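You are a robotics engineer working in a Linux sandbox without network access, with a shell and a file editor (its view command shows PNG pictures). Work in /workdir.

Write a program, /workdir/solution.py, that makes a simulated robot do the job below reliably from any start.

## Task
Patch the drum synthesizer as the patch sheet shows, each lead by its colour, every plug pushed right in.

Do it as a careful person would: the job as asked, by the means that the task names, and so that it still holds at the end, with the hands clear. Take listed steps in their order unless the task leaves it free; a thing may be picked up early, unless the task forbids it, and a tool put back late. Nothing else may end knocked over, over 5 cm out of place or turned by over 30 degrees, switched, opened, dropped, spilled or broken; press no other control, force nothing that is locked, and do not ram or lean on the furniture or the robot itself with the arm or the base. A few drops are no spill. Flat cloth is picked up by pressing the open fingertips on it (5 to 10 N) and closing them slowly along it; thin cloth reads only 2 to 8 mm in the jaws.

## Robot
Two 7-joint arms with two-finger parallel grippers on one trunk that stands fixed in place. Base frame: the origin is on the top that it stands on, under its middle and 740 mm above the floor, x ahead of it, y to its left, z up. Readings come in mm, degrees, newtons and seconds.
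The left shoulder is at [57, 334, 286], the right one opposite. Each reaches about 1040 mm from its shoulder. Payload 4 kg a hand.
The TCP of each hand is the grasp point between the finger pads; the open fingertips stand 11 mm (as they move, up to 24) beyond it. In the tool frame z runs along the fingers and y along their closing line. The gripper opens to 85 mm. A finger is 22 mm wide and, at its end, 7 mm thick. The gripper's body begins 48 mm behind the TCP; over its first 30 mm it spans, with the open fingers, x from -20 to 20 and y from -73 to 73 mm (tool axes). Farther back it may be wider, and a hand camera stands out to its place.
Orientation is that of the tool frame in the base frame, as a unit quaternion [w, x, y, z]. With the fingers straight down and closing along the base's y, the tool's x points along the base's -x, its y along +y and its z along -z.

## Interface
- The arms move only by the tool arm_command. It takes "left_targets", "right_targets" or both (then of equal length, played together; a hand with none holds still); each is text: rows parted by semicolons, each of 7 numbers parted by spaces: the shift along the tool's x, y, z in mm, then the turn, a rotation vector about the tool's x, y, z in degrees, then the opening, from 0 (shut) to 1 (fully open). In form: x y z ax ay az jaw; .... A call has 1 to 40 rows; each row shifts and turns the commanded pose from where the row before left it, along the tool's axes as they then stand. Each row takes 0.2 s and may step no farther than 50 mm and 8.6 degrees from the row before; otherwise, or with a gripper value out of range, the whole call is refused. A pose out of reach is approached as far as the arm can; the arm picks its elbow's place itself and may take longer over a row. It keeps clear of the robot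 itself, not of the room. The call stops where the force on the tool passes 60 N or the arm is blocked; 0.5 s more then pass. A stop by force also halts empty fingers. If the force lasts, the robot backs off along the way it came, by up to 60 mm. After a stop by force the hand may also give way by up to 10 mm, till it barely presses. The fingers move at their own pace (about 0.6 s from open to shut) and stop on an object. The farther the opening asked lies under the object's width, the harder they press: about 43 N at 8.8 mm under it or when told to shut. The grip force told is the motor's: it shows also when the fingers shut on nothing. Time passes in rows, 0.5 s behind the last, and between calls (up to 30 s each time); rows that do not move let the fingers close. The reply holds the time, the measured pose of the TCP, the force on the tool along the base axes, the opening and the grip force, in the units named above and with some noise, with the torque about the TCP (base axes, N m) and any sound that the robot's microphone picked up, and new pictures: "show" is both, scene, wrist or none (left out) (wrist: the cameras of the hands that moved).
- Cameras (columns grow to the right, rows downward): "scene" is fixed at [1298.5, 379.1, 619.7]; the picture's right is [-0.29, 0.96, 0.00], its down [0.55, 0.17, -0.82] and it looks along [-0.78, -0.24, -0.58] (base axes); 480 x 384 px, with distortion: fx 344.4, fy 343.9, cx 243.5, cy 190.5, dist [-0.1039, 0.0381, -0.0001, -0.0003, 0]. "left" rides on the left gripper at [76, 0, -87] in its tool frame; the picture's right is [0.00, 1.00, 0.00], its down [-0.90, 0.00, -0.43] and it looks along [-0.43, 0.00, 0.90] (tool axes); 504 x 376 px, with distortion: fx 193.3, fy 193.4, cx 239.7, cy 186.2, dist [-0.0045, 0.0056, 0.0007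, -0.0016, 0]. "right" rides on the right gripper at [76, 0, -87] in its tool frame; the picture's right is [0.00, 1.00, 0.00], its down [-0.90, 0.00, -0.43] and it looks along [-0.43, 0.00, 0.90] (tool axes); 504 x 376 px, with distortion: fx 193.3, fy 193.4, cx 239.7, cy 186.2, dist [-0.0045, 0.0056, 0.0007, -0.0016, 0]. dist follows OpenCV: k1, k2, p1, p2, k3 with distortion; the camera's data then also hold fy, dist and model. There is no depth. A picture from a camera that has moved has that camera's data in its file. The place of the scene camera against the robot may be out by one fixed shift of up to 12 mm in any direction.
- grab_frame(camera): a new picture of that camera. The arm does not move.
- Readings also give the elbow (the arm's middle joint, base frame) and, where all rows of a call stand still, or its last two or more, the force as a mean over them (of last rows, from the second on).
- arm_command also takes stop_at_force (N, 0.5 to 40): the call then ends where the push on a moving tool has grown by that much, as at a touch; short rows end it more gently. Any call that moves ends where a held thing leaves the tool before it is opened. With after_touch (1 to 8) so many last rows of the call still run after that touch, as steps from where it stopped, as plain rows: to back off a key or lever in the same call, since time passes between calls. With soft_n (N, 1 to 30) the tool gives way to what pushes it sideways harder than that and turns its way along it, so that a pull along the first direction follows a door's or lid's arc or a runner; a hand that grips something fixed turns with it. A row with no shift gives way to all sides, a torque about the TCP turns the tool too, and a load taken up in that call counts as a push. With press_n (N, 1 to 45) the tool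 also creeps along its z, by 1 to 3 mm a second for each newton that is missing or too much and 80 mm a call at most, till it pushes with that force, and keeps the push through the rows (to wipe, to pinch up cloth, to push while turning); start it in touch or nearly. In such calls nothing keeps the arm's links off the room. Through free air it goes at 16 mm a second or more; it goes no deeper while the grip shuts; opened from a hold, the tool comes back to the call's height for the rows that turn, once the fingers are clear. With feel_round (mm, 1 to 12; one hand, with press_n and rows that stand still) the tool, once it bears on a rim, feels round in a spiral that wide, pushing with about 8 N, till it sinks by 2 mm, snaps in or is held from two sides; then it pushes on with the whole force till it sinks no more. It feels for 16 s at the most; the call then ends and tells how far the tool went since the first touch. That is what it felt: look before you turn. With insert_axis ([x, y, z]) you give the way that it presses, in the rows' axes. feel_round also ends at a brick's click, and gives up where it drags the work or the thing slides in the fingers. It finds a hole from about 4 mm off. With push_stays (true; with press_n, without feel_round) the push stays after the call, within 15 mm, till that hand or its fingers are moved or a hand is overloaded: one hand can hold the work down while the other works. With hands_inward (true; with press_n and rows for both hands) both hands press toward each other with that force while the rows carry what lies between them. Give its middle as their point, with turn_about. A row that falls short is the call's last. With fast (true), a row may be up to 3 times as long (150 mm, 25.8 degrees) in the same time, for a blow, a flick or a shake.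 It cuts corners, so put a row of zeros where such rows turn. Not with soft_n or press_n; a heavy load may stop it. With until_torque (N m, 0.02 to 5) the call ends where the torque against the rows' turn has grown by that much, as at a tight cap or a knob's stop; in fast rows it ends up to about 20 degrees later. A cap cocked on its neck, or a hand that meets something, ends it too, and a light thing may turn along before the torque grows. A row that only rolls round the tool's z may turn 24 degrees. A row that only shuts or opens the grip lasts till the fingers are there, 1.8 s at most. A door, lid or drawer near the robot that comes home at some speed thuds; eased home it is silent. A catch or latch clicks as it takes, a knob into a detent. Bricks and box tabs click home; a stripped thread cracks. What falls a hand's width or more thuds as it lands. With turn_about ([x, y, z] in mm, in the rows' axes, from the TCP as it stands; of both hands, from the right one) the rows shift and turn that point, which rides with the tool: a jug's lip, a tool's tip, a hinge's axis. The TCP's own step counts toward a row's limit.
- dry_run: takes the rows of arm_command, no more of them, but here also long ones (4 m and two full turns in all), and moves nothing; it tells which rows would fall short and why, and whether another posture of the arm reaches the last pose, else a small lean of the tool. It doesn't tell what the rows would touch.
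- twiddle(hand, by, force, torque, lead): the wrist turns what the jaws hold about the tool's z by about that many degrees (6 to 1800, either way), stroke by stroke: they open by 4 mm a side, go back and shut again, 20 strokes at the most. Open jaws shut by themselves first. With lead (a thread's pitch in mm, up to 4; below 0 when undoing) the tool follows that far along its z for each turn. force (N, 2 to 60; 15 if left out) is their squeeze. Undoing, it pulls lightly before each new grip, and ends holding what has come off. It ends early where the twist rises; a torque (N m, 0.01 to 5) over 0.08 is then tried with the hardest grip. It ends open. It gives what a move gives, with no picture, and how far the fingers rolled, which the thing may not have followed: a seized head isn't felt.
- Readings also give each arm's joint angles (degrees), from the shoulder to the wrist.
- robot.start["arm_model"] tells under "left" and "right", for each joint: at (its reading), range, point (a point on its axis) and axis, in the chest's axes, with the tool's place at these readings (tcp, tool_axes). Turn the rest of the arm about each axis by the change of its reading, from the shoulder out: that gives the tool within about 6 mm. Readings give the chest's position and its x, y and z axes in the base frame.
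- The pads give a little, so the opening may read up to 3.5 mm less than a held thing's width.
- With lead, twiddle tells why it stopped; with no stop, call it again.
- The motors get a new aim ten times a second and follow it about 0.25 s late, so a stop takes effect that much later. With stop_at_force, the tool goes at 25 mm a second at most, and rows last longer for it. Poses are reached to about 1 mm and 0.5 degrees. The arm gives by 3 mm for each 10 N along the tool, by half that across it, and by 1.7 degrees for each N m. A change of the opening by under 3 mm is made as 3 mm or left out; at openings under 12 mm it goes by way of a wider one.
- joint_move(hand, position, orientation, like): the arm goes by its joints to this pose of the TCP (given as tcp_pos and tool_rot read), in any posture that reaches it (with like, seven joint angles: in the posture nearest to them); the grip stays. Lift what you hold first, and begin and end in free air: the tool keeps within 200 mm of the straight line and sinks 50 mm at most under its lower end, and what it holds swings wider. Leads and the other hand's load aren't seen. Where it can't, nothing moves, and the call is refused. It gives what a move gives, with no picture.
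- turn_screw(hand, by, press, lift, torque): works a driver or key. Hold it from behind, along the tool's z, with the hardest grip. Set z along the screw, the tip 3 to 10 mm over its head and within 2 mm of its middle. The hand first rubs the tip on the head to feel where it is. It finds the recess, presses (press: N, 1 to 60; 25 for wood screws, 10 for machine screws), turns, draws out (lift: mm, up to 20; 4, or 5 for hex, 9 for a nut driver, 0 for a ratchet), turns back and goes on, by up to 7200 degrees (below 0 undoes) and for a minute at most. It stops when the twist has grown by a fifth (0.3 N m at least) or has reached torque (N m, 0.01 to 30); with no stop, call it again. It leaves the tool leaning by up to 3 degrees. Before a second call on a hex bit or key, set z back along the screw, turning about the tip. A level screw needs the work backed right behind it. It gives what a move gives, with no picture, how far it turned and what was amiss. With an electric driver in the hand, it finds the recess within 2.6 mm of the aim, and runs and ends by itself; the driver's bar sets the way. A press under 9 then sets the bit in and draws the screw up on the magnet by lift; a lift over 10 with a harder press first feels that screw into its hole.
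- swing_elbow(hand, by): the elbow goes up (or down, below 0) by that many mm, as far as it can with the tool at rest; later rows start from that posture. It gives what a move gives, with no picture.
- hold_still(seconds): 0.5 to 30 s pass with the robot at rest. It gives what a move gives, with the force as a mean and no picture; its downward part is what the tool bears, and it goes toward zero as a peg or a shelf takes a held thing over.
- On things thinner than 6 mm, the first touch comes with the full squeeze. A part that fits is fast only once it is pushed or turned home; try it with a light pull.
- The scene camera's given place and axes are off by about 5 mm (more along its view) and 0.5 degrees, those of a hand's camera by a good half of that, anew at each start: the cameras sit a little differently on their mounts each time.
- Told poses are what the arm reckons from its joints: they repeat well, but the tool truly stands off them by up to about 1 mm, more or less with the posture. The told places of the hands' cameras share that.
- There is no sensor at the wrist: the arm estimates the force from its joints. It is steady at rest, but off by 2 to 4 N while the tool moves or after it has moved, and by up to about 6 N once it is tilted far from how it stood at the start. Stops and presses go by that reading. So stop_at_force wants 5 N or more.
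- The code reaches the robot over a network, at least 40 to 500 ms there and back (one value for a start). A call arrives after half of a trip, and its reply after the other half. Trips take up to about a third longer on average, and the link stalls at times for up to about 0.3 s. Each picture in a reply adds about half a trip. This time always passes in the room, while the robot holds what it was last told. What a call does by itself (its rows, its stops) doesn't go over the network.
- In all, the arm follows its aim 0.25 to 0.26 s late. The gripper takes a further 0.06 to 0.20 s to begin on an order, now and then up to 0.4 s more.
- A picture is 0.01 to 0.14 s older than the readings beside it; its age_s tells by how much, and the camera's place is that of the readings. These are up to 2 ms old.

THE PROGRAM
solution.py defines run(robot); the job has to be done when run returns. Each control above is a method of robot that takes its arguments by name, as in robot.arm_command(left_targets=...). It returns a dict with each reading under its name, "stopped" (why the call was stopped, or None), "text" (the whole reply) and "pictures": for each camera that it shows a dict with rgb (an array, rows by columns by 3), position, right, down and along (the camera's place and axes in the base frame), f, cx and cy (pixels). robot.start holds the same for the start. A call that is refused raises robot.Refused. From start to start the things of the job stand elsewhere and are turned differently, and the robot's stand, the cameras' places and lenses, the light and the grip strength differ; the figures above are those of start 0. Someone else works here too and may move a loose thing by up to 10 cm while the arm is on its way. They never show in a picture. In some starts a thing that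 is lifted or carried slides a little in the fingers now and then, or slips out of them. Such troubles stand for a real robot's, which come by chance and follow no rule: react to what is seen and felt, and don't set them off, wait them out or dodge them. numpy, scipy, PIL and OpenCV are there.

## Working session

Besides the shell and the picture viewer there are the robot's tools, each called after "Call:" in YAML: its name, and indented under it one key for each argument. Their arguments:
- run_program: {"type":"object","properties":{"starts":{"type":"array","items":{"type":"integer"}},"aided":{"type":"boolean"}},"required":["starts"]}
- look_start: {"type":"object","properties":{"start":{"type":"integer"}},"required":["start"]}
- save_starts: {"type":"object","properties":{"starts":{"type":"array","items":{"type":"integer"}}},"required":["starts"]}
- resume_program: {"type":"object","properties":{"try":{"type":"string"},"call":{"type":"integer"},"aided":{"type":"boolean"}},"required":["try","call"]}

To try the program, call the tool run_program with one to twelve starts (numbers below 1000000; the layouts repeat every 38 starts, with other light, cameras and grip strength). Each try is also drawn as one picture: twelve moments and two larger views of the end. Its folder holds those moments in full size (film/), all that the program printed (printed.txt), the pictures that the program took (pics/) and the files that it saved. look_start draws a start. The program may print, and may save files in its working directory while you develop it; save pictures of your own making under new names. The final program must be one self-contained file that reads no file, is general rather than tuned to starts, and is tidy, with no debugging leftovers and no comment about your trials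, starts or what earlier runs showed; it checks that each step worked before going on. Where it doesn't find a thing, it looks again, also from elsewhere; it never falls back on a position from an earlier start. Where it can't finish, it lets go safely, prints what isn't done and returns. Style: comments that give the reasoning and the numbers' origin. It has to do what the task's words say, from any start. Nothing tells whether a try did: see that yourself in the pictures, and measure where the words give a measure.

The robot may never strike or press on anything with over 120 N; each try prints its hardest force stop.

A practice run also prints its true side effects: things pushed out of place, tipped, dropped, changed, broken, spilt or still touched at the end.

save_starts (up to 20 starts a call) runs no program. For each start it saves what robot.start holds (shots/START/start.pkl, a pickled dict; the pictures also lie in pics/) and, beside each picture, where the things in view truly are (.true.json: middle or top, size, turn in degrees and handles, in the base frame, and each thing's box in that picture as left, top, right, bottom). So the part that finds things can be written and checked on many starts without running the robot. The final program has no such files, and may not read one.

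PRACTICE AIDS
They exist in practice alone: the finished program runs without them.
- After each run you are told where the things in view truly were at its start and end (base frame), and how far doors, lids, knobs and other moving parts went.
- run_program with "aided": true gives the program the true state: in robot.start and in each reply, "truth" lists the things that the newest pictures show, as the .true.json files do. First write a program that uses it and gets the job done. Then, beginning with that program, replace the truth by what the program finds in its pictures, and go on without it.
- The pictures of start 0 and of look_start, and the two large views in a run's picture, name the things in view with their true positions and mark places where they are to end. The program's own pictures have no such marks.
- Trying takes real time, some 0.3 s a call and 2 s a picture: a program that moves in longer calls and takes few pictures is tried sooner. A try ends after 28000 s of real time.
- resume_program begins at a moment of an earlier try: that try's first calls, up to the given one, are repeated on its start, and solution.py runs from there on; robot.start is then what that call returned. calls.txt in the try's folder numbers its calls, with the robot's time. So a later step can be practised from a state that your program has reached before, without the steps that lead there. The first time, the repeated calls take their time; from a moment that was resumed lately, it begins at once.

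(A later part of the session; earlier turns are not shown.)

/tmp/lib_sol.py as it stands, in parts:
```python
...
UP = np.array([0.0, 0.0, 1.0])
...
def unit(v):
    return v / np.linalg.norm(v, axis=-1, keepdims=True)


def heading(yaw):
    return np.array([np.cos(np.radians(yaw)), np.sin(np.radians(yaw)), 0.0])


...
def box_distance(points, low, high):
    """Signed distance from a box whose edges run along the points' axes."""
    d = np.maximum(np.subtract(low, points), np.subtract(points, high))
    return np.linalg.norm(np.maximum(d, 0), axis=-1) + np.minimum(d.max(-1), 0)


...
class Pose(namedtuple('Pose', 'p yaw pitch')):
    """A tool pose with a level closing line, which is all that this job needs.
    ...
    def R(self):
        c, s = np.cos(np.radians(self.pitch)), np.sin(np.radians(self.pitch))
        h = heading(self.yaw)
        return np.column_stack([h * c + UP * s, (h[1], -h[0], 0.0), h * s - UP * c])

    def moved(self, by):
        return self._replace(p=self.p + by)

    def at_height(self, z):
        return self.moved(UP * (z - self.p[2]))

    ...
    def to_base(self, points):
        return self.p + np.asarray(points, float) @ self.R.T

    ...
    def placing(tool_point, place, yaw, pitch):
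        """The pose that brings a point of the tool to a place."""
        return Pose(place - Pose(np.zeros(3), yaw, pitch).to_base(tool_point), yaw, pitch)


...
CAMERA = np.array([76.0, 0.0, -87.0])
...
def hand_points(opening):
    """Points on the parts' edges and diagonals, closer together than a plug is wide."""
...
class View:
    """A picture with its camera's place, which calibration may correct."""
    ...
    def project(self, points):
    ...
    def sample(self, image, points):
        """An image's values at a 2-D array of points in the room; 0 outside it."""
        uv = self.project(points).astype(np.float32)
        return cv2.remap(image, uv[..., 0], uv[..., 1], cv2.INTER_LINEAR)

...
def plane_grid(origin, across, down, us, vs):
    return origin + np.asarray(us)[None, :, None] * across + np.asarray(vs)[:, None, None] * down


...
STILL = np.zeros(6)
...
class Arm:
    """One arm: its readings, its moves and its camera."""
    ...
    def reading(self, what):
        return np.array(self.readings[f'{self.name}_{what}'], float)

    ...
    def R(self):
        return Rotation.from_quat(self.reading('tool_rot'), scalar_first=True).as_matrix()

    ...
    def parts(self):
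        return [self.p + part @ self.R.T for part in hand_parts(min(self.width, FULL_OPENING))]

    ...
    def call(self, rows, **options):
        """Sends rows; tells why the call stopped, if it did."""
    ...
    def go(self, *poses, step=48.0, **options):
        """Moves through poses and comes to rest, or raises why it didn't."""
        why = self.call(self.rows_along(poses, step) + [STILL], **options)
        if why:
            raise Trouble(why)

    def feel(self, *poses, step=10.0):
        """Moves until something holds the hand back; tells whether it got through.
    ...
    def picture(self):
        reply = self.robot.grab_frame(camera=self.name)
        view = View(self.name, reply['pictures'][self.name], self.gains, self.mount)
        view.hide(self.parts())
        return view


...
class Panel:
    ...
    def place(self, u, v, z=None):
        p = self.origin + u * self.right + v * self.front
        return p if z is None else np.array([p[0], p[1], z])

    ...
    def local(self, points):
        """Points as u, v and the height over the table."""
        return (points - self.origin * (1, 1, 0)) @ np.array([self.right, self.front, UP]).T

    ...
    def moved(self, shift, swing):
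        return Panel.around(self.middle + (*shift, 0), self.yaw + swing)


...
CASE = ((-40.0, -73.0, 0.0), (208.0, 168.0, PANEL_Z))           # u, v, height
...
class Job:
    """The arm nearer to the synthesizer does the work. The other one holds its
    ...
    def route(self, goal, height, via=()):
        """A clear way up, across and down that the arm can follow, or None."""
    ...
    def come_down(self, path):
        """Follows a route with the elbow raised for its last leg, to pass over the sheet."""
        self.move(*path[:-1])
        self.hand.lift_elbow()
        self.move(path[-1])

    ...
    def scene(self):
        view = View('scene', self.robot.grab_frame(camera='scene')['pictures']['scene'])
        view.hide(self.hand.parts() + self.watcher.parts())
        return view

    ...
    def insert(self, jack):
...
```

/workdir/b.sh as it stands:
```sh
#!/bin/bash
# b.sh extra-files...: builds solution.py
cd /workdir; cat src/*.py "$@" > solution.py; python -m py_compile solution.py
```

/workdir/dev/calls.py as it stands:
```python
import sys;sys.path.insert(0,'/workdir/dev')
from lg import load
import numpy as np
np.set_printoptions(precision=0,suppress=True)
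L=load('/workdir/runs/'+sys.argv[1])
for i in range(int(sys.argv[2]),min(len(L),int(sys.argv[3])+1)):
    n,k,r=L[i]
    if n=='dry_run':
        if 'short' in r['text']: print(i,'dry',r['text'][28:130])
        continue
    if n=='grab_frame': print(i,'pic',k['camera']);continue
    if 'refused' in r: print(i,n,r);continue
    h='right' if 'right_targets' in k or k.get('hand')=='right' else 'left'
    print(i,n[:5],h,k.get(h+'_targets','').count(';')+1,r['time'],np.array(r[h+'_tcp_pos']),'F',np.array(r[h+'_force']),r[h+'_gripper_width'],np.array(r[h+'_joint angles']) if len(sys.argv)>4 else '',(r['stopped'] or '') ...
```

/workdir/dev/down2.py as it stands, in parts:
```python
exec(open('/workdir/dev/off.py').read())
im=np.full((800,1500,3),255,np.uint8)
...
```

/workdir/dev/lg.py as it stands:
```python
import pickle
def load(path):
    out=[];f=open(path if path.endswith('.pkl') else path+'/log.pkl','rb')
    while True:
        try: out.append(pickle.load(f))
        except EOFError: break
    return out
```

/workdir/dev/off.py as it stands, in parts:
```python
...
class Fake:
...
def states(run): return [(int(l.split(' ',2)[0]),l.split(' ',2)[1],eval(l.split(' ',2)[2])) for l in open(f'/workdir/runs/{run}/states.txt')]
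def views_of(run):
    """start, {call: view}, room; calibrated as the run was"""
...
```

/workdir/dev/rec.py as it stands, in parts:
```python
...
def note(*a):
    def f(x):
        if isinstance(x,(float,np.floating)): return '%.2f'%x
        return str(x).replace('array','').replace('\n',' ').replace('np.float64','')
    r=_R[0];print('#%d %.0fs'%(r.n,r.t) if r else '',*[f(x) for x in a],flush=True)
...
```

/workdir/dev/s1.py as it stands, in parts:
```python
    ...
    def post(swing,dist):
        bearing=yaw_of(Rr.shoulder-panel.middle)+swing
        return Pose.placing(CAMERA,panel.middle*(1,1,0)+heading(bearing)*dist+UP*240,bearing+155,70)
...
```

View /workdir/v/a.png

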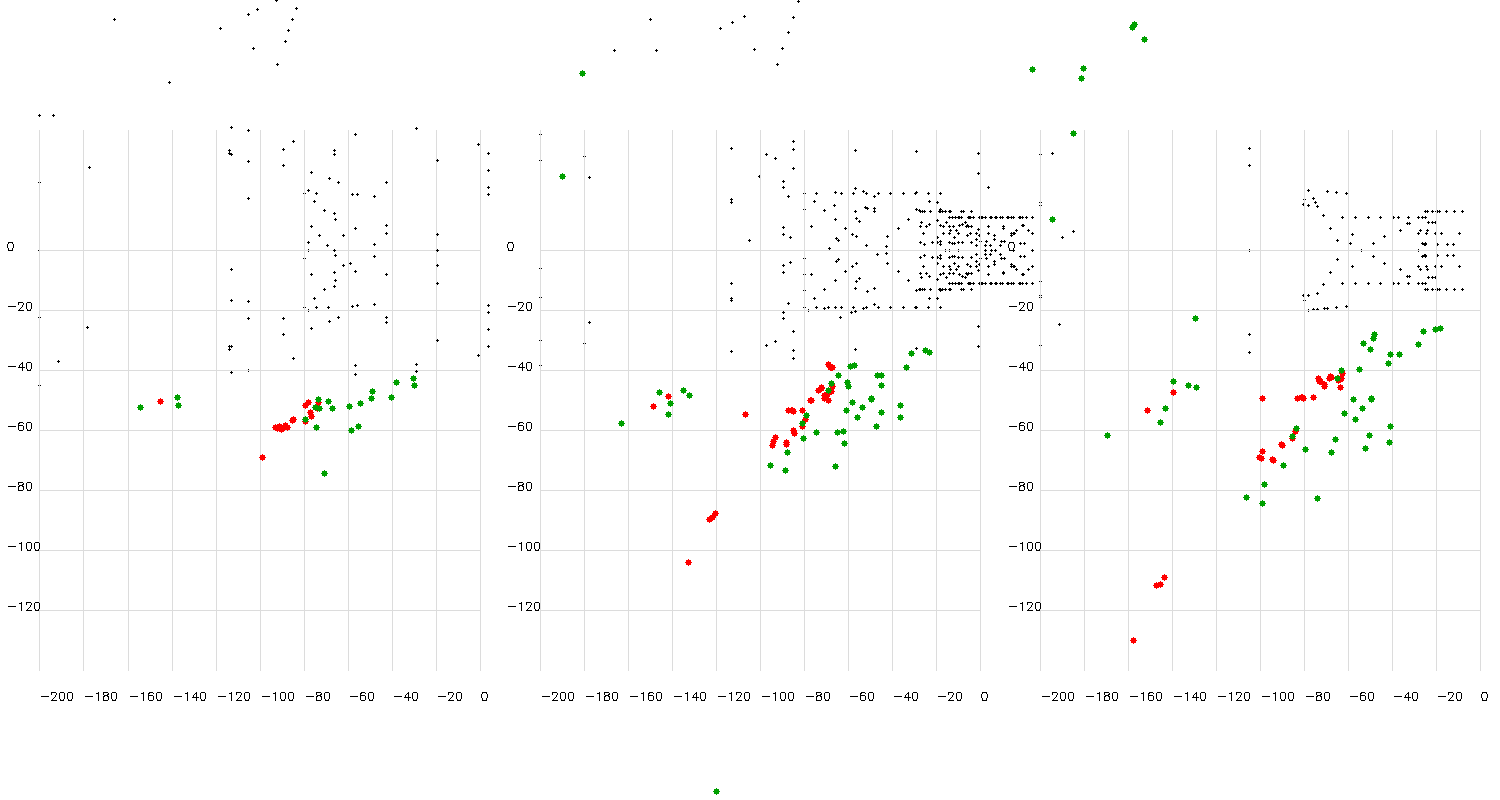

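```bash
cd /workdir && cat > dev/mkstate.py <<'E'
import sys
# mkstate.py run call -> /tmp/state.py with the state saved at that call
for l in open(f'/workdir/runs/{sys.argv[1]}/states.txt'):
    if l.split(' ',1)[0]==sys.argv[2]: open('/tmp/state.py','w').write('_STATE='+l.split(' ',2)[2]);print('ok',l.split(' ',2)[1]);break
else: print('no such state')
E
python dev/mkstate.py 018_start0 25
cat > dev/x1.py <<'E'

def _x(j):
    h=j.hand;P=j.panel;h.opening=26
    for (u,v,z),d,pitch in (((-126,-15,30),-90,50),((-126,0,30),-65,52),((-100,0,30),-90,35),((-160,0,25),-90,60),((-75,0,50),-90,50)):
        pose=Pose(P.place(u,v,z),j.front+d,pitch)
        path=j.route(pose.at_height(130),150)
        if path is None: note('no route');continue
        j.come_down(path);h.go(pose.at_height(100));f0=h.force;m0=h.reading('moment')
        got=h.feel(pose,step=5);q=h.pose
        tool=hand_points(26);dc=box_distance(P.local(q.to_base(tool)),*CASE)
        note('probe',got,P.local(q.p),d,q.pitch,'gap',dc.min(),tool[dc.argmin()])
        if not got:
            h.go(q.moved(-UP*2.5));h.call([STILL]*3)
            note('   F',(h.force-f0)@h.R,'M mm',(h.reading('moment')-m0)@h.R*1000,P.local(h.p))
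            h.picture();j.scene()
        h.go(pose.at_height(130))
Job.work=_x
E
./b.sh dev/rec.py /tmp/state.py dev/x1.py
```

```text
ok blue
```

Call:
resume_program:
  try: "018_start0"
  call: 25
  aided: true

```text
start 0: the program ran to its end; ended at 111 s after 56 calls; force stops 0; side effects: none; picture: runs/019_start0/film.png
truly, at the start (base frame, mm): synth lead middle [455.0, 479.0, 3.0]; synth lead plug middle [593.0, 407.0, 7.0], turned 69.0 degrees; synth lead plug middle [564.0, 459.0, 7.0], turned 69.0 degrees; synth lead middle [424.0, 43.0, 14.0]; synth lead plug middle [524.0, -75.0, 18.0], turned 47.0 degrees; synth lead plug middle [517.0, -15.0, 18.0], turned 47.0 degrees; synth lead middle [321.0, -66.0, 14.0]; synth lead plug middle [422.0, -184.0, 18.0], turned 47.0 degrees; synth lead plug middle [414.0, -125.0, 18.0], turned 47.0 degrees; synth lead middle [372.0, -11.0, 14.0]; synth lead plug middle [473.0, -129.0, 18.0], turned 47.0 degrees; synth lead plug middle [465.0, -70.0, 18.0], turned 47.0 degrees; synth lead middle [690.0, 449.0, 3.0]; synth lead plug middle [817.0, 359.0, 7.0], turned 61.0 degrees; synth lead plug middle [795.0, 415.0, 7.0], turned 61.0 degrees; synth lead middle [269.0, -120.0, 14.0]
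truly, at the end (base frame, mm): synth lead middle [455.0, 479.0, 3.0]; synth lead plug middle [593.0, 407.0, 7.0], turned 69.0 degrees; synth lead plug middle [564.0, 459.0, 7.0], turned 69.0 degrees; synth lead middle [424.0, 43.0, 14.0]; synth lead plug middle [524.0, -75.0, 18.0], turned 47.0 degrees; synth lead plug middle [517.0, -15.0, 18.0], turned 47.0 degrees; synth lead middle [321.0, -66.0, 14.0]; synth lead plug middle [422.0, -184.0, 18.0], turned 47.0 degrees; synth lead plug middle [414.0, -125.0, 18.0], turned 47.0 degrees; synth lead middle [372.0, -11.0, 14.0]; synth lead plug middle [473.0, -129.0, 18.0], turned 47.0 degrees; synth lead plug middle [465.0, -70.0, 18.0], turned 47.0 degrees; synth lead middle [690.0, 449.0, 3.0]; synth lead plug middle [817.0, 359.0, 7.0], turned 61.0 degrees; synth lead plug middle [795.0, 415.0, 7.0], turned 61.0 degrees; synth lead middle [269.0, -120.0, 14.0]
0 troubles; 0 seated 0 home ; real 70 cpu 0
```

```bash
cd /workdir && cat runs/019_start0/notes.txt | cut -c1-220
```

```text
#3 56s   elbow 93.78 2.62 [  5.1  46.8 -12.7  91.1 -35.5  73.3 136.9]
#6 61s   stop  (left hand): the force on the tool changed by as muc [400.2  42.7  48.1] -133.00 49.98 [-1.1  1.  -0.5] to [399.5  41.7  30. ]
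#7 62s   stop (left hand): the force on the tool changed by as much [399.8  42.1  47.1] -133.11 49.52 [-0.4 -0.1 -0.9] to [399.5  41.7  30. ]
#7 62s probe False [-125.5  -15.1   47.1] -90 49.52 gap 19.09 [-26.    6.  -76.5]
#9 65s    F [ 0.4  0.6 -3.2] M mm [ -25.  -137.9 -364.9] [-125.2  -14.3   46.5]
#17 72s   stop  (left hand): the force on the tool changed by as muc [411.3  31.1  52.9] -108.11 51.81 [-0.5  0.8 -0.7] to [410.5  31.4  30. ]
#18 74s   stop (left hand): the force on the tool changed by as much [410.2  31.1  52.9] -108.23 51.72 [-1.2  0.5 -2.6] to [410.5  31.4  30. ]
#18 74s probe False [-126.4    0.    52.9] -65 51.72 gap 22.42 [-19.4 -36.4 -69.4]
#20 76s    F [ 4.2  1.3 -2.6] M mm [ 176.5 -525.8 -144.6] [-126.2    0.4   52.5]
#28 84s   stop  (left hand): the force on the tool changed by as muc [428.3  50.4  36.9] -132.86 34.98 [0.  1.  1.5] to [428.2  50.4  30. ]
#29 86s   stop (left hand): the force on the tool changed by as much [428.5  50.5  36.9] -132.83 35.02 [-0.4  1.5  0.4] to [428.2  50.4  30. ]
#29 86s probe False [-99.8   0.1  36.9] -90 35.02 gap 14.80 [-20.9 -22.2 -58.4]
#31 88s    F [ 2.7  0.6 -3.8] M mm [-199.7  -55.5  287.6] [-99.9   0.3  36.8]
#39 96s   stop  (left hand): the force on the tool changed by as muc [387.9   5.8  55.9] -132.95 59.55 [ 0.   0.  -1.5] to [387.3   6.6  25. ]
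#40 97s   stop (left hand): the force on the tool changed by as much [387.7   6.8  55.7] -133.06 59.67 [-3.  -2.1  1.6] to [387.3   6.6  25. ]
#40 97s probe False [-159.6    0.2   55.7] -90 59.67 gap 15.83 [ -40.    0. -105.]
#42 99s    F [ 6.8 -0.5 -0.7] M mm [ -44.2 -797.9   82.1] [-159.8   -0.2   54.9]
#50 106s   stop  (left hand): the force on the tool changed by as muc [445.8  68.3  55.4] -133.18 49.91 [-0.8  0.7  0.3] to [445.3  68.7  50. ]
#51 108s   stop (left hand): the force on the tool changed by as much [445.9  68.   55.3] -133.18 49.91 [-0.9  0.8  0.1] to [445.3  68.7  50. ]
#51 108s probe False [-75.1   0.9  55.3] -90 49.91 gap 0.43 [-19.   25.1 -29.3]
#53 110s    F [ 3.   0.6 -2.8] M mm [-70.3 -71.6  25.1] [-75.2   1.1  55.2]
0 seated 0 home
```

```bash
cd /workdir && cat > /tmp/p.py <<'E'
import sys;sys.path.insert(0,'/workdir/dev')
from lg import load
import cv2,numpy as np
L=load('/workdir/runs/019_start0');ims=[]
for i,(n,k,r) in enumerate(L):
    if n=='grab_frame' and k['camera']=='scene':
        im=r['pictures']['scene']['rgb'][:,:,::-1][110:270,110:310]
        im=(255*(im/255.)**0.6).astype(np.uint8)
        ims.append(cv2.resize(im,None,fx=2.5,fy=2.5,interpolation=cv2.INTER_CUBIC))
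ims.append(ims[0]*0)
cv2.imwrite('/workdir/v/a.png',np.vstack([np.hstack(ims[:3]),np.hstack(ims[3:6])]))
E
python /tmp/p.py
```

```text
(no output)
```

View /workdir/v/a.png

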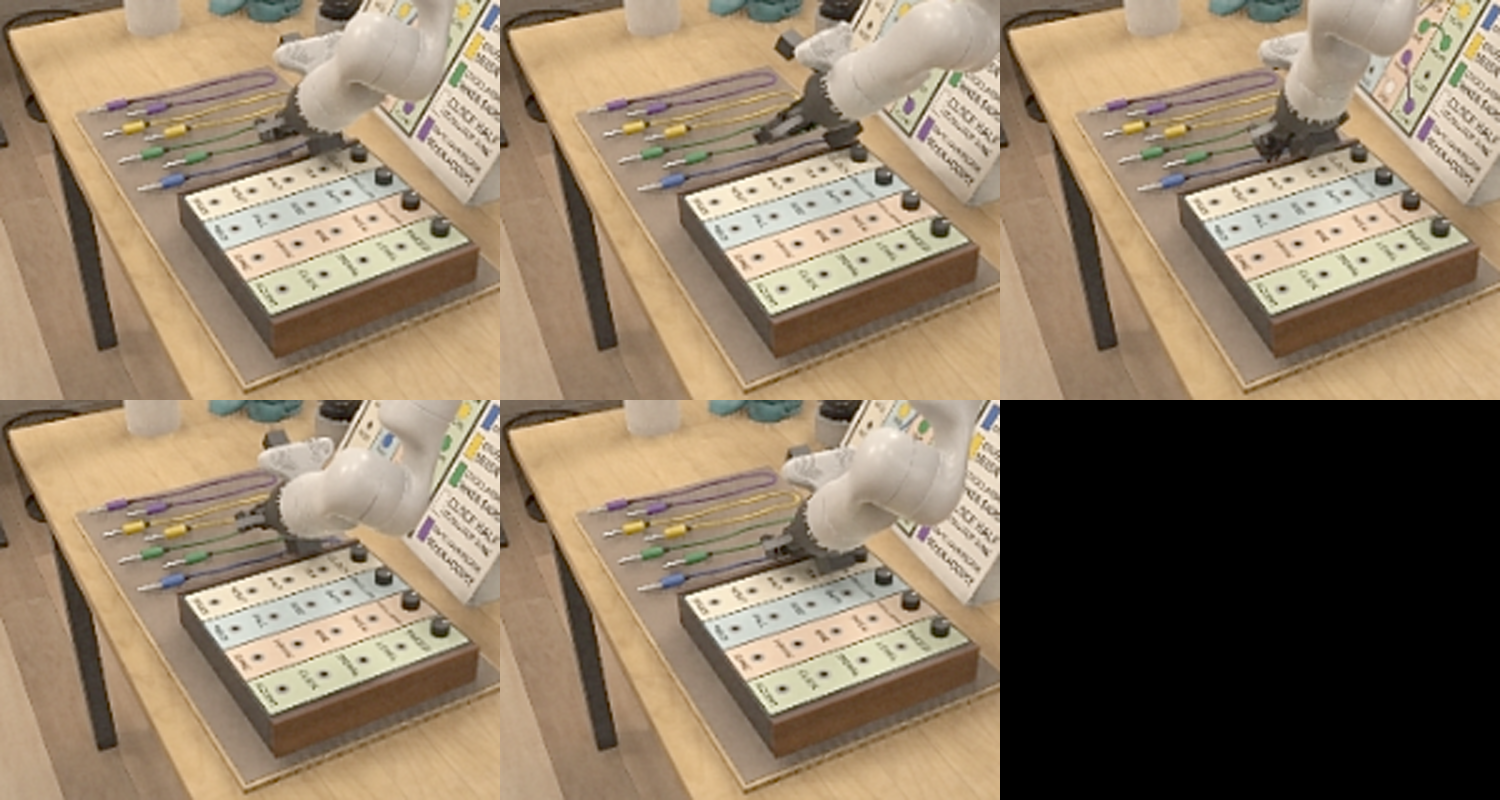

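```bash
cd /workdir && cat > /tmp/p.py <<'E'
exec(open('/workdir/dev/off.py').read())
st,B,room=views_of('018_start0');ims=[]
for c,v in B.items():
    if v.name=='right' and c>30:
        h=Arm(Fake(st),'left',v.rd);cen=v.project(h.p+h.R@np.array([0,0,-70.]))
        if not(60<cen[1]<300): continue
        half=70;s=3.5
        im=cv2.getRectSubPix((255*np.clip(v.rgb/255,0,1)**0.5).astype(np.uint8),(2*half+1,2*half+1),tuple(map(float,cen)))[:,:,::-1]
        im=cv2.resize(im,None,fx=s,fy=s,interpolation=cv2.INTER_CUBIC)
        for part in h.parts()[8:]:
            hull=cv2.convexHull(((v.project(part)-cen+half+.5)*s).astype(np.int32));cv2.polylines(im,[hull],True,(0,255,255),1)
        cv2.putText(im,'%d'%c,(5,18),0,0.6,(0,0,255),2);ims.append(im);print(c,(v.position-h.p)@h.R)
ims=ims[:6]
cv2.imwrite('/workdir/v/a.png',np.vstack([np.hstack(ims[:3]),np.hstack(ims[3:6])]))
E
python /tmp/p.py
```

```text
Traceback (most recent call last):
  File "/tmp/p.py", line 14, in <module>
    cv2.imwrite('/workdir/v/a.png',np.vstack([np.hstack(ims[:3]),np.hstack(ims[3:6])]))
                                              ~~~~~~~~~^^^^^^^^^
ValueError: need at least one array to concatenate
```

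View /workdir/v/a.png

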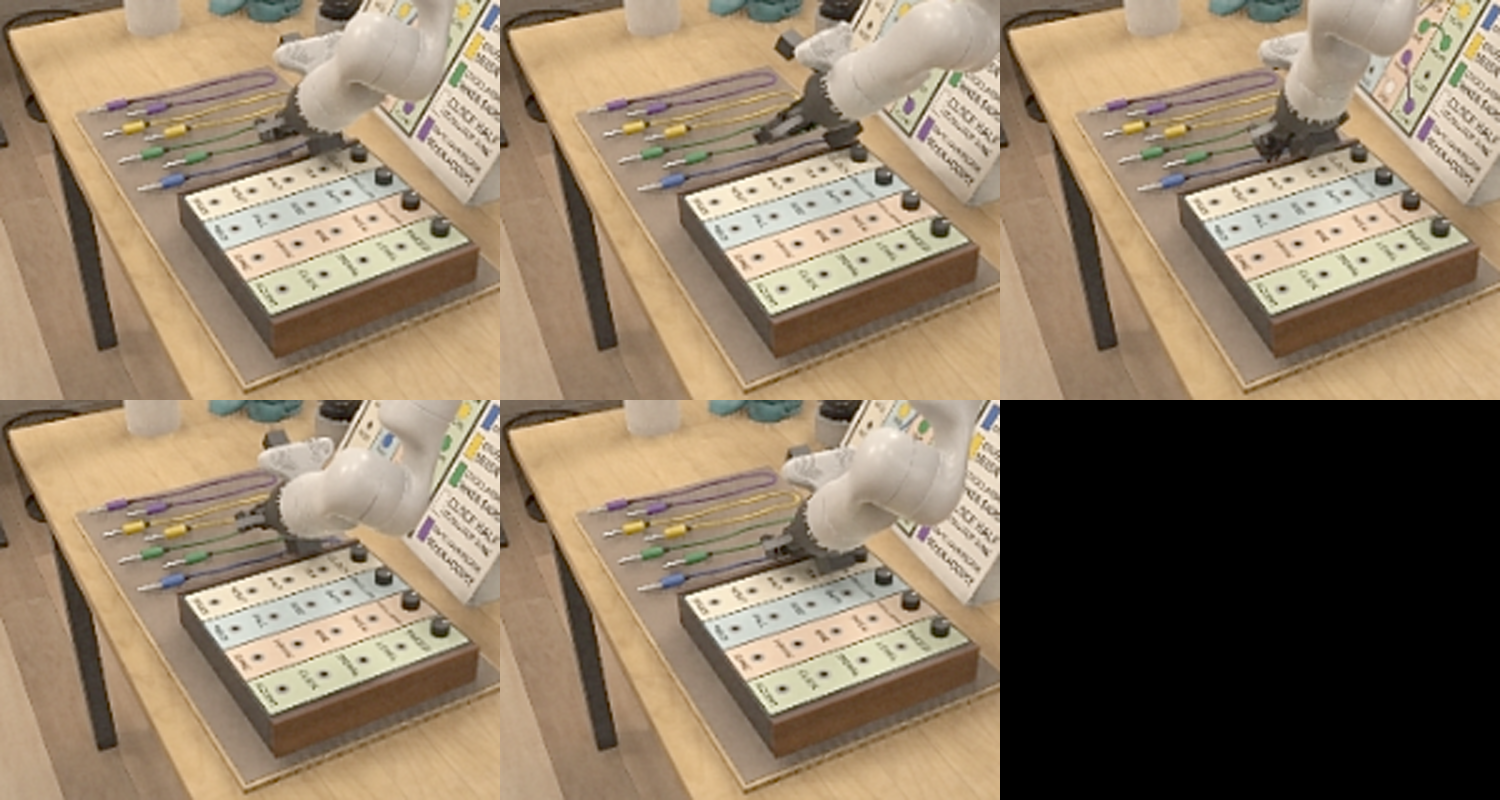

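```bash
cd /workdir && cat > /tmp/p.py <<'E'
exec(open('/workdir/dev/off.py').read())
st,B,room=views_of('018_start0');ims=[]
for c,v in B.items():
    if v.name=='right' and c>30:
        h=Arm(Fake(st),'left',v.rd)
        im=np.ascontiguousarray((255*np.clip(v.rgb/255,0,1)**0.6).astype(np.uint8)[:,:,::-1])
        for part in h.parts()[8:]:
            hull=cv2.convexHull((v.project(part)).astype(np.int32));cv2.polylines(im,[hull],True,(0,255,255),1)
        cv2.putText(im,'%d'%c,(5,18),0,0.6,(0,0,255),2);ims.append(im);print(c,(v.position-h.p)@h.R)
ims=ims[:6]
cv2.imwrite('/workdir/v/a.png',np.vstack([np.hstack(ims[:3]),np.hstack(ims[3:6])]))
E
python /tmp/p.py
```

```text
46 [  51.8 -229.9  -68.2]
84 [  72.8 -334.6  -79.1]
124 [ 113.8 -258.6 -114.5]
167 [ -19.2 -341.6  -31.4]
240 [  62.2 -271.3  -75.5]
304 [  70.3 -360.9  -78.5]
340 [  30.7 -254.9  -71.9]
380 [  30.8 -260.7  -58.6]
451 [   2.8 -332.2  -42.5]
536 [  81.3 -197.   -84.2]
603 [  57.7 -255.7  -84. ]
```

View /workdir/v/a.png

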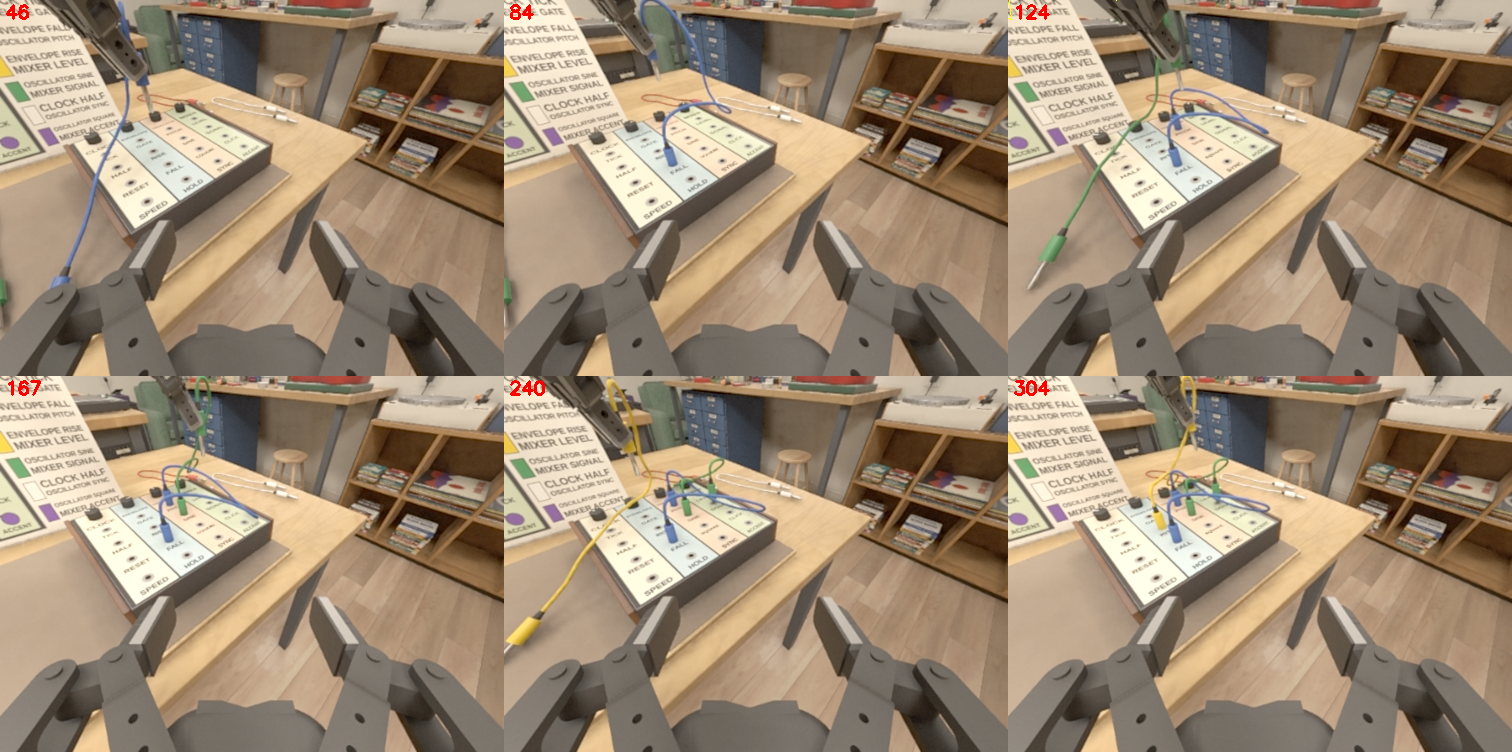

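```bash
cd /workdir && cat > dev/x1.py <<'E'

def _x(j):
    h=j.hand;w=j.watcher;P=j.panel;h.opening=14
    w.opening=85;w.go(j.post._replace(pitch=100).moved(UP*40))
    cam=w.pose.to_base(CAMERA);d=heading(w.pose.yaw)
    for k,(yaw,pitch) in enumerate(((90,0),(135,0),(180,0),(-90,0),(-90,25))):
        pose=Pose.placing((0,0,-100),cam+d*260+UP*20,w.pose.yaw+yaw,pitch)
        try: h.go(pose)
        except Trouble as t: note(t)
        w.picture()
Job.work=_x
E
./b.sh dev/rec.py /tmp/state.py dev/x1.py; python dev/calls.py 018_start4 305 320 j| cut -c1-220;python dev/calls.py 018_start10 424 432 j| cut -c1-220; python dev/calls.py 018_start10 466 472 j| cut -c1-220; grep -c "left the fingers" runs/018*/notes.txt; grep -h "entry" runs/018*/notes.txt | sed 's/  */ /g' | cut -c1-110
```

```text
305 arm_c left 24 521.1 [632. 127. 324.] F [ 2. -2. -3.] 20.0 [ 10.  48. -32.  35.  24. 101. 113.]  
307 arm_c left 19 526.4 [388.   0. 172.] F [-1. -2. -1.] 85.3 [ 33.  20. -16. 115.  13.  26. -12.]  
308 pic left
310 arm_c left 8 529.9 [475. -36. 180.] F [ 0. -2. -2.] 85.3 [40. 55. -6. 46.  5. 98.  2.]  
311 pic left
312 dry row 2 (row 2: joint 6 at its end (1 is at the shoulder); short by 34.0 mm and 1.0 degrees; no clear po
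314 arm_c left 6 533.1 [474. -37. 326.] F [-1. -2. -2.] 50.4 [37. 30. -8. 64.  4. 80.  2.]  
316 arm_c left 8 535.6 [362.  40. 172.] F [ 3. -1. -3.] 85.3 [ 35.  14. -10. 124.   4.  22.  -2.]  
317 pic left
319 arm_c left 8 539.3 [474. -40. 179.] F [ 3.  1. -0.] 85.3 [40. 56. -6. 44.  5. 99.  1.]  
320 pic left
424 pic left
425 dry row 3, 4 (row 3: joint 4 at its end (1 is at the shoulder); short by 21.0 mm and 8.0 degrees; no clear
426 dry row 3 (row 3: joint 6 at its end (1 is at the shoulder); short by 11.0 mm and 3.0 degrees; another pos
428 arm_c left 3 767.8 [422.  41. 173.] F [-1.  0.  0.] 85.1 [ 27.  22. -14. 108.   6.  37.   3.]  
429 arm_c left 14 773.4 [532.   4. 174.] F [-1.  1.  1.] 85.1 [33. 56. -8. 43.  9. 97.  7.]  
430 pic left
431 dry row 2 (row 2: joint 6 at its end (1 is at the shoulder); short by 41.0 mm and 0.0 degrees; no clear po
467 arm_c left 17 818.1 [708. 421. 172.] F [-1. -0. -0.] 85.1 [-21.  47. -10.  64. -11.  60.  66.]  
468 pic left
470 arm_c left 7 820.8 [739. 496. 110.] F [ 0.  0. -1.] 85.1 [-44.  62. -28.  65. -27.  48.  95.]  
471 pic left
runs/018_start0/notes.txt:0
runs/018_start10/notes.txt:0
runs/018_start19/notes.txt:0
runs/018_start25/notes.txt:0
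runs/018_start31/notes.txt:0
runs/018_start4/notes.txt:0
#50 87s entry (1, 2) -26.83 [ 1.6 -0.1 -29.1] [-0.3 -2.5 -0.5] [-0.1 0.8 1.4] heard: snap stopped in row 2 (le
#88 150s entry (2, 0) -27.57 [ -0.1 0.2 -18.1] [-0.4 -1.9 -0.1] [-0.2 0.3 0.4] stopped in row 2 (left hand): i
#128 224s entry (2, 1) -32.94 [ 1.5 2.6 -17.9] [-0.2 -3.3 -0.6] [-0.1 0.8 0.5] stopped in row 2 (left hand): i
#171 314s entry (3, 1) -32.00 [ 3.1 -0.3 -18.4] [ 1.6 -1.2 -1.1] [-0.1 -0.7 1.5] stopped in row 2 (left hand):
#244 451s entry (1, 1) -26.08 [ 1.4 1.8 -20.4] [-0.6 -1.2 -0.3] [-1. 1.9 2.1] stopped in row 2 (left hand): it
#308 570s entry (3, 0) -29.08 [ 3.7 2.1 -19.7] [ 0.3 -1.4 -0.5] [-0.5 0.3 -1. ] stopped in row 2 (left hand): 
#344 635s entry (2, 2) -36.99 [ 1. 1. -19.5] [-0.5 -0.4 -0.4] [ 0.3 -0.4 2. ] stopped in row 2 (left hand): it
#384 716s entry (3, 3) -28.81 [ 3.8 0.6 -18.9] [-0.5 -3.2 -0.4] [1.1 0.1 1. ] stopped in row 2 (left hand): it
#455 809s entry (1, 0) -30.30 [ 4.2 2.7 -30.1] [-0.1 -3.5 -0.3] [-0.5 -0.4 2.3] heard: snap stopped in row 2 (
#540 982s entry (2, 3) -31.89 [ -0.1 0.7 -19.5] [-1.3 -2.1 -1.2] [ 0.9 -0.2 0.7] stopped in row 2 (left hand):
#607 1132s entry (0, 1) -36.51 [ 0.2 1.6 -18.6] [ 0. -1.7 -0.2] [1.6 1.6 0.8] stopped in row 2 (left hand): it
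#50 92s entry (1, 2) -25.53 [ 1.6 0.7 -19.3] [-0.7 -5. -0.6] [-1.6 0.3 1.4] stopped in row 2 (left hand): it s
#84 150s entry (2, 0) -23.03 [ 0.7 0.9 -31.8] [-0.5 -1.1 -0.4] [-1.8 1.3 0.4] heard: snap stopped in row 2 (le
#125 226s entry (2, 1) -35.58 [ 3. 0.8 -29.6] [ 0.3 -2.8 -0.2] [-1.4 0.9 0.8] heard: snap stopped in row 2 (le
#164 302s entry (3, 1) -25.95 [ 1.2 1.1 -18. ] [-0.6 -1.7 -0.3] [-1.3 1.6 1.2] stopped in row 2 (left hand): i
#203 370s entry (1, 1) -39.46 [ 2.5 3.9 -29.9] [-0.4 -4.1 -0.7] [-1.4 1.1 1.4] heard: snap stopped in row 2 (l
#284 512s entry (2, 2) -37.21 [ 3.8 2.8 -19. ] [-0.3 -5. 0.1] [-2.1 0.6 0.9] stopped in row 2 (left hand): it 
#342 611s entry (1, 0) -24.55 [ 1.7 2.2 -28.4] [-0.4 -2.9 -0.8] [-3.3 2.4 0.6] heard: snap stopped in row 2 (l
#51 105s entry (1, 2) -37.87 [ 1.5 1.1 -19.4] [-0.3 -1.7 -0.5] [-0.7 0.1 -0.6] stopped in row 2 (left hand): i
#87 159s entry (1, 2) -32.64 [-4.1 -1.1 -6.3] [ 0.6 -3.6 -0.4] [0.3 0.2 0.1] stopped in row 2 (left hand): it 
#89 167s entry (1, 2) -32.64 [-0.7 -4.5 -6.1] [-0.1 -1.9 -0.4] [-0.3 0.7 0.8] stopped in row 2 (left hand): it
#100 185s entry (1, 2) -31.65 [-0.7 -5.9 -0.8] [-0.5 -2.4 -0.4] [-1.2 -0.1 0.3] stopped in row 2 (left hand): 
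#102 203s entry (1, 2) -31.65 [-5.3 0.5 -5.6] [-3.1 -2.5 -3.4] [-9.1 1.9 3.9] None
#113 222s entry (1, 2) -54.97 [-2.9 -2.8 0.7] [-0.7 -2.2 -0.3] [0.6 0.4 1.6] stopped in row 2 (left hand): it 
#115 240s entry (1, 2) -54.97 [ -8.4 -11.6 -2.1] [-2.7 -0.2 -2.9] [2.8 0.3 6.9] None
#148 310s entry (2, 1) -37.73 [ 0.9 -1.2 -53.1] [-2.7 -1.1 -2.5] [-2.7 4.4 7.1] None
#224 438s entry (1, 1) -41.00 [ -2.4 -4. -54. ] [-2.9 -0.7 -3. ] [-0.6 0.7 7.2] None
#284 564s entry (3, 0) -38.54 [ 4.1 -0.2 -54.7] [-1.1 -3.6 -1.7] [-3.3 2.6 7.9] None
#324 641s entry (2, 2) -38.84 [ 2.6 0.4 -50. ] [ 0.3 -1.6 0.7] [-2.2 0.8 1.1] stopped in row 2 (left hand): it
#50 127s entry (1, 2) -27.63 [-2.5 0.7 -4.1] [ 1.2 -0.5 0.7] [ 2.8 -2.5 7.3] None
#52 145s entry (1, 2) -27.63 [ 1. 14.1 -39.3] [-0.1 0.1 -0.2] [0.1 0.7 0.8] stopped in row 2 (left hand): it s
#88 216s entry (1, 2) -21.63 [ 7.4 6.1 -37.3] [-0. -0.1 0.1] [ 0.1 -1. 1.5] stopped in row 2 (left hand): it s
#125 292s entry (2, 1) -28.67 [ 6.4 10.7 -38. ] [-0.1 0.5 0. ] [0.2 0.6 0.2] stopped in row 2 (left hand): it 
#163 366s entry (2, 1) -22.41 [ 3.5 3.2 -2.9] [ 0.1 -0.5 0.1] [0.2 1.9 6.7] None
#165 379s entry (2, 1) -22.41 [ -0.6 4.2 -37.1] [-0.3 -0.2 0.1] [-0.6 1.9 1.6] stopped in row 2 (left hand): i
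#201 451s entry (1, 1) -28.83 [-0.3 -4.3 -4.6] [ 0.5 -0.3 -0.3] [4.9 0.8 5.1] None
#203 461s entry (1, 1) -28.83 [ 1.2 11.3 -37.7] [-0.3 -0.5 -0.1] [-0.1 0.2 2. ] stopped in row 2 (left hand): 
#248 534s entry (1, 1) -31.45 [ 4.8 2.4 -23.5] [-0.2 -1.7 -0.2] [1.4 2.2 2.3] stopped in row 2 (left hand): it
#303 636s entry (2, 2) -31.84 [-0.4 -4.3 -3.7] [ 1.5 -0.4 0.5] [4.7 0.2 6.2] None
#305 654s entry (2, 2) -31.84 [ -5.1 14.7 -32.2] [-1.4 -0.8 0.6] [0.2 1.7 1. ] stopped in row 2 (left hand): i
#341 724s entry (2, 2) -24.53 [ 10.6 5.2 -31.2] [-1. -1.8 0.2] [-0.8 1.3 1.4] stopped in row 2 (left hand): it
#378 792s entry (1, 0) -29.35 [ 3.2 3. -28.3] [ 0.4 -1. 0.1] [1.5 2. 2.8] stopped in row 2 (left hand): it san
#424 885s entry (0, 0) -21.78 [ -0.1 7.2 -38.8] [0.2 0.7 0.6] [0.1 1.8 1. ] stopped in row 2 (left hand): it s
#50 110s entry (1, 2) -27.01 [ 2. 1. -28.7] [-0.3 -3. -0.5] [ 1.1 -0.4 1.2] heard: snap stopped in row 2 (left
#88 187s entry (2, 0) -25.74 [ -0.3 0. -19.2] [-0.9 -0.2 -0.1] [ 1.5 -0.1 -1. ] stopped in row 2 (left hand): 
#126 276s entry (2, 1) -37.86 [ 4.4 2.8 -19.3] [ 0.6 -3.9 0.3] [ 2.3 -1.8 -0.9] stopped in row 2 (left hand): 
#165 373s entry (3, 1) -30.17 [ 1.9 0.7 -19.1] [ 0.3 -1.4 -0.2] [ 1.1 -0.3 -0.5] stopped in row 2 (left hand):
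#202 470s entry (1, 1) -26.35 [ 0.9 7.2 -38.7] [0.1 1.3 0.3] [-0.2 -1.4 0.1] stopped in row 2 (left hand): it 
#260 595s entry (2, 2) -27.66 [ 2.1 2.4 -19.2] [-0.6 -2.9 0.4] [ 0.8 -1. -1.9] stopped in row 2 (left hand): i
#300 689s entry (3, 3) -31.81 [ 4.5 -0.7 -19.2] [-0.2 -2.6 0.3] [ 2.3 -1.1 -0.1] stopped in row 2 (left hand):
#337 768s entry (1, 0) -29.17 [ 2.5 2.9 -19.8] [-0.6 -3.8 0. ] [-0.1 0.9 0.4] stopped in row 2 (left hand): it
#441 1012s entry (2, 3) -26.18 [ 1.1 0.7 -19.5] [-1. -1.2 -0.3] [-0.8 -1.6 -0.6] stopped in row 2 (left hand):
#507 1175s entry (0, 1) -29.56 [ 5.1 3. -16.5] [ 1. -3.1 -0.6] [ 1.1 0. -1.2] stopped in row 2 (left hand): it
#742 1722s entry (1, 1) -25.52 [ 1.6 1.2 -20.2] [-0.3 -1. -0.3] [ 1. -1.6 -2.4] stopped in row 2 (left hand): 
#50 92s entry (1, 2) -40.30 [ 3. 3.7 -29.6] [-0.2 -3.7 -0.8] [ 4. -1.4 -0.8] heard: snap stopped in row 2 (lef
#89 162s entry (2, 0) -32.48 [ 2.7 1.2 -19.4] [-0.7 -3. -0. ] [ 2.2 -2.4 -0.9] stopped in row 2 (left hand): i
#157 256s entry (2, 1) -35.77 [ 2.9 0.4 -19.3] [-0.2 -1.7 0.5] [ 1.9 -2.1 -1. ] stopped in row 2 (left hand): 
#196 329s entry (3, 1) -29.56 [ 3.1 2.1 -19.2] [ 0.7 -2.5 0.1] [ 2.2 -2.4 0.6] stopped in row 2 (left hand): i
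#236 398s entry (1, 1) -39.34 [ 1.8 3.9 -30.1] [-0.4 -2.6 -0.7] [ 2.9 -2.4 -0.9] heard: snap stopped in row 2 
#293 498s entry (2, 2) -42.60 [ 0.9 1.4 -19.3] [-1. -1.8 0.3] [ 0.9 -1.9 -1.1] stopped in row 2 (left hand): i
#349 590s entry (1, 0) -24.70 [ 1.2 1.6 -18.8] [-0.8 -2.9 -0.3] [ 2.2 -1.6 -0.3] stopped in row 2 (left hand):
#519 799s entry (2, 3) -31.84 [ 2.4 1.4 -19.5] [-0.4 -1.5 -0.2] [ 1.4 -3.7 -0.8] stopped in row 2 (left hand):
#562 912s entry (0, 1) -34.92 [ -2.8 -3.5 -23.5] [-2. -1.4 -1.5] [ 3.4 -0.3 -1.4] stopped in row 2 (left hand)
#846 1451s entry (0, 0) -12.25 [ 1.5 0.8 -3.4] [ 0.8 -0.4 0.1] [ 2.4 -1.5 8.2] None
#848 1459s entry (0, 0) -12.25 [-2.2 2.5 -9.4] [-0.4 -0.1 0.3] [ 2.6 0.6 -1.3] stopped in row 2 (left hand): i
```

Call:
resume_program:
  try: "018_start0"
  call: 25
  aided: true

```text
start 0: the program ran to its end; ended at 64 s after 11 calls; force stops 0; side effects: none; picture: runs/020_start0/film.png
truly, at the start (base frame, mm): synth lead middle [455.0, 479.0, 3.0]; synth lead plug middle [593.0, 407.0, 7.0], turned 69.0 degrees; synth lead plug middle [564.0, 459.0, 7.0], turned 69.0 degrees; synth lead middle [424.0, 43.0, 14.0]; synth lead plug middle [524.0, -75.0, 18.0], turned 47.0 degrees; synth lead plug middle [517.0, -15.0, 18.0], turned 47.0 degrees; synth lead middle [321.0, -66.0, 14.0]; synth lead plug middle [422.0, -184.0, 18.0], turned 47.0 degrees; synth lead plug middle [414.0, -125.0, 18.0], turned 47.0 degrees; synth lead middle [372.0, -11.0, 14.0]; synth lead plug middle [473.0, -129.0, 18.0], turned 47.0 degrees; synth lead plug middle [465.0, -70.0, 18.0], turned 47.0 degrees; synth lead middle [690.0, 449.0, 3.0]; synth lead plug middle [817.0, 359.0, 7.0], turned 61.0 degrees; synth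 lead plug middle [795.0, 415.0, 7.0], turned 61.0 degrees; synth lead middle [269.0, -120.0, 14.0]
truly, at the end (base frame, mm): synth lead middle [455.0, 479.0, 3.0]; synth lead plug middle [593.0, 407.0, 7.0], turned 69.0 degrees; synth lead plug middle [564.0, 459.0, 7.0], turned 69.0 degrees; synth lead middle [424.0, 43.0, 14.0]; synth lead plug middle [524.0, -75.0, 18.0], turned 47.0 degrees; synth lead plug middle [517.0, -15.0, 18.0], turned 47.0 degrees; synth lead middle [321.0, -66.0, 14.0]; synth lead plug middle [422.0, -184.0, 18.0], turned 47.0 degrees; synth lead plug middle [414.0, -125.0, 18.0], turned 47.0 degrees; synth lead middle [372.0, -11.0, 14.0]; synth lead plug middle [473.0, -129.0, 18.0], turned 47.0 degrees; synth lead plug middle [465.0, -70.0, 18.0], turned 47.0 degrees; synth lead middle [690.0, 449.0, 3.0]; synth lead plug middle [817.0, 359.0, 7.0], turned 61.0 degrees; synth lead plug middle [795.0, 415.0, 7.0], turned 61.0 degrees; synth lead middle [269.0, -120.0, 14.0]
0 troubles; 0 seated 0 home ; real 14 cpu 0
```

```bash
cd /workdir && cat > dev/handpic.py <<'E'
exec(open('/workdir/dev/off.py').read())
L=load('/workdir/runs/020_start0');rd=dict(L[0][2]);ims=[];d=states('018_start0')[0][2];cal={n:(np.array(g,np.float32),np.array(m)) for n,m,g,o in d['arms']}
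for n,k,r in L[1:]:
    rd.update(r)
    if n=='grab_frame':
        v=View('right',r['pictures']['right'],*cal['right']);h=Arm(Fake(L[0][2]),'left',rd)
        # orthographic-like resampling on the plane through the tool axis that faces the camera
        s=unit(np.cross(h.R[:,2],v.position-h.p));loc=s@h.R
        ax=h.R[:,0] if abs(loc[0])>0.9 else h.R[:,1] if abs(loc[1])>0.9 else s
        us=np.arange(-125,125,.5);vs=np.arange(-200,40,.5)
        g=plane_grid(h.p,ax,h.R[:,2],us,vs)
        im=np.ascontiguousarray((255*np.clip(v.sample(v.rgb,g)/255,0,1)**0.5).astype(np.uint8)[:,:,::-1])
        nrm=np.cross(ax,h.R[:,2])
        for part in h.parts()[8:]:
            ray=part-v.position;q=v.position+ray*(((h.p-v.position)@nrm)/(ray@nrm))[:,None]-h.p
            hull=cv2.convexHull(np.c_[(q@ax+125)*2,(q@h.R[:,2]+200)*2].astype(np.int32));cv2.polylines(im,[hull],True,(0,255,255),1)
        for z in range(-200,40,20): cv2.putText(im,str(z),(0,(z+200)*2+4),0,0.35,(0,0,255))
        for x in range(-120,125,20): cv2.putText(im,str(x),((x+125)*2-10,475),0,0.35,(0,0,255))
        print((v.position-h.p)@h.R,ax@h.R);ims.append(im)
ims.append(ims[0]*0)
cv2.imwrite('/workdir/v/a.png',np.vstack([np.hstack(ims[:3]),np.hstack(ims[3:6])]))
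E
python dev/handpic.py
```

```text
[   0.7 -259.7  -85.2] [ 1.  0. -0.]
[ 182.8 -182.8  -80.9] [ 0.7  0.7 -0. ]
[258.6   0.2 -81.6] [-0.  1. -0.]
[ -0.4 258.8 -81.5] [1. 0. 0.]
[ -6.5 258.4 -84.8] [ 1. -0. -0.]
```

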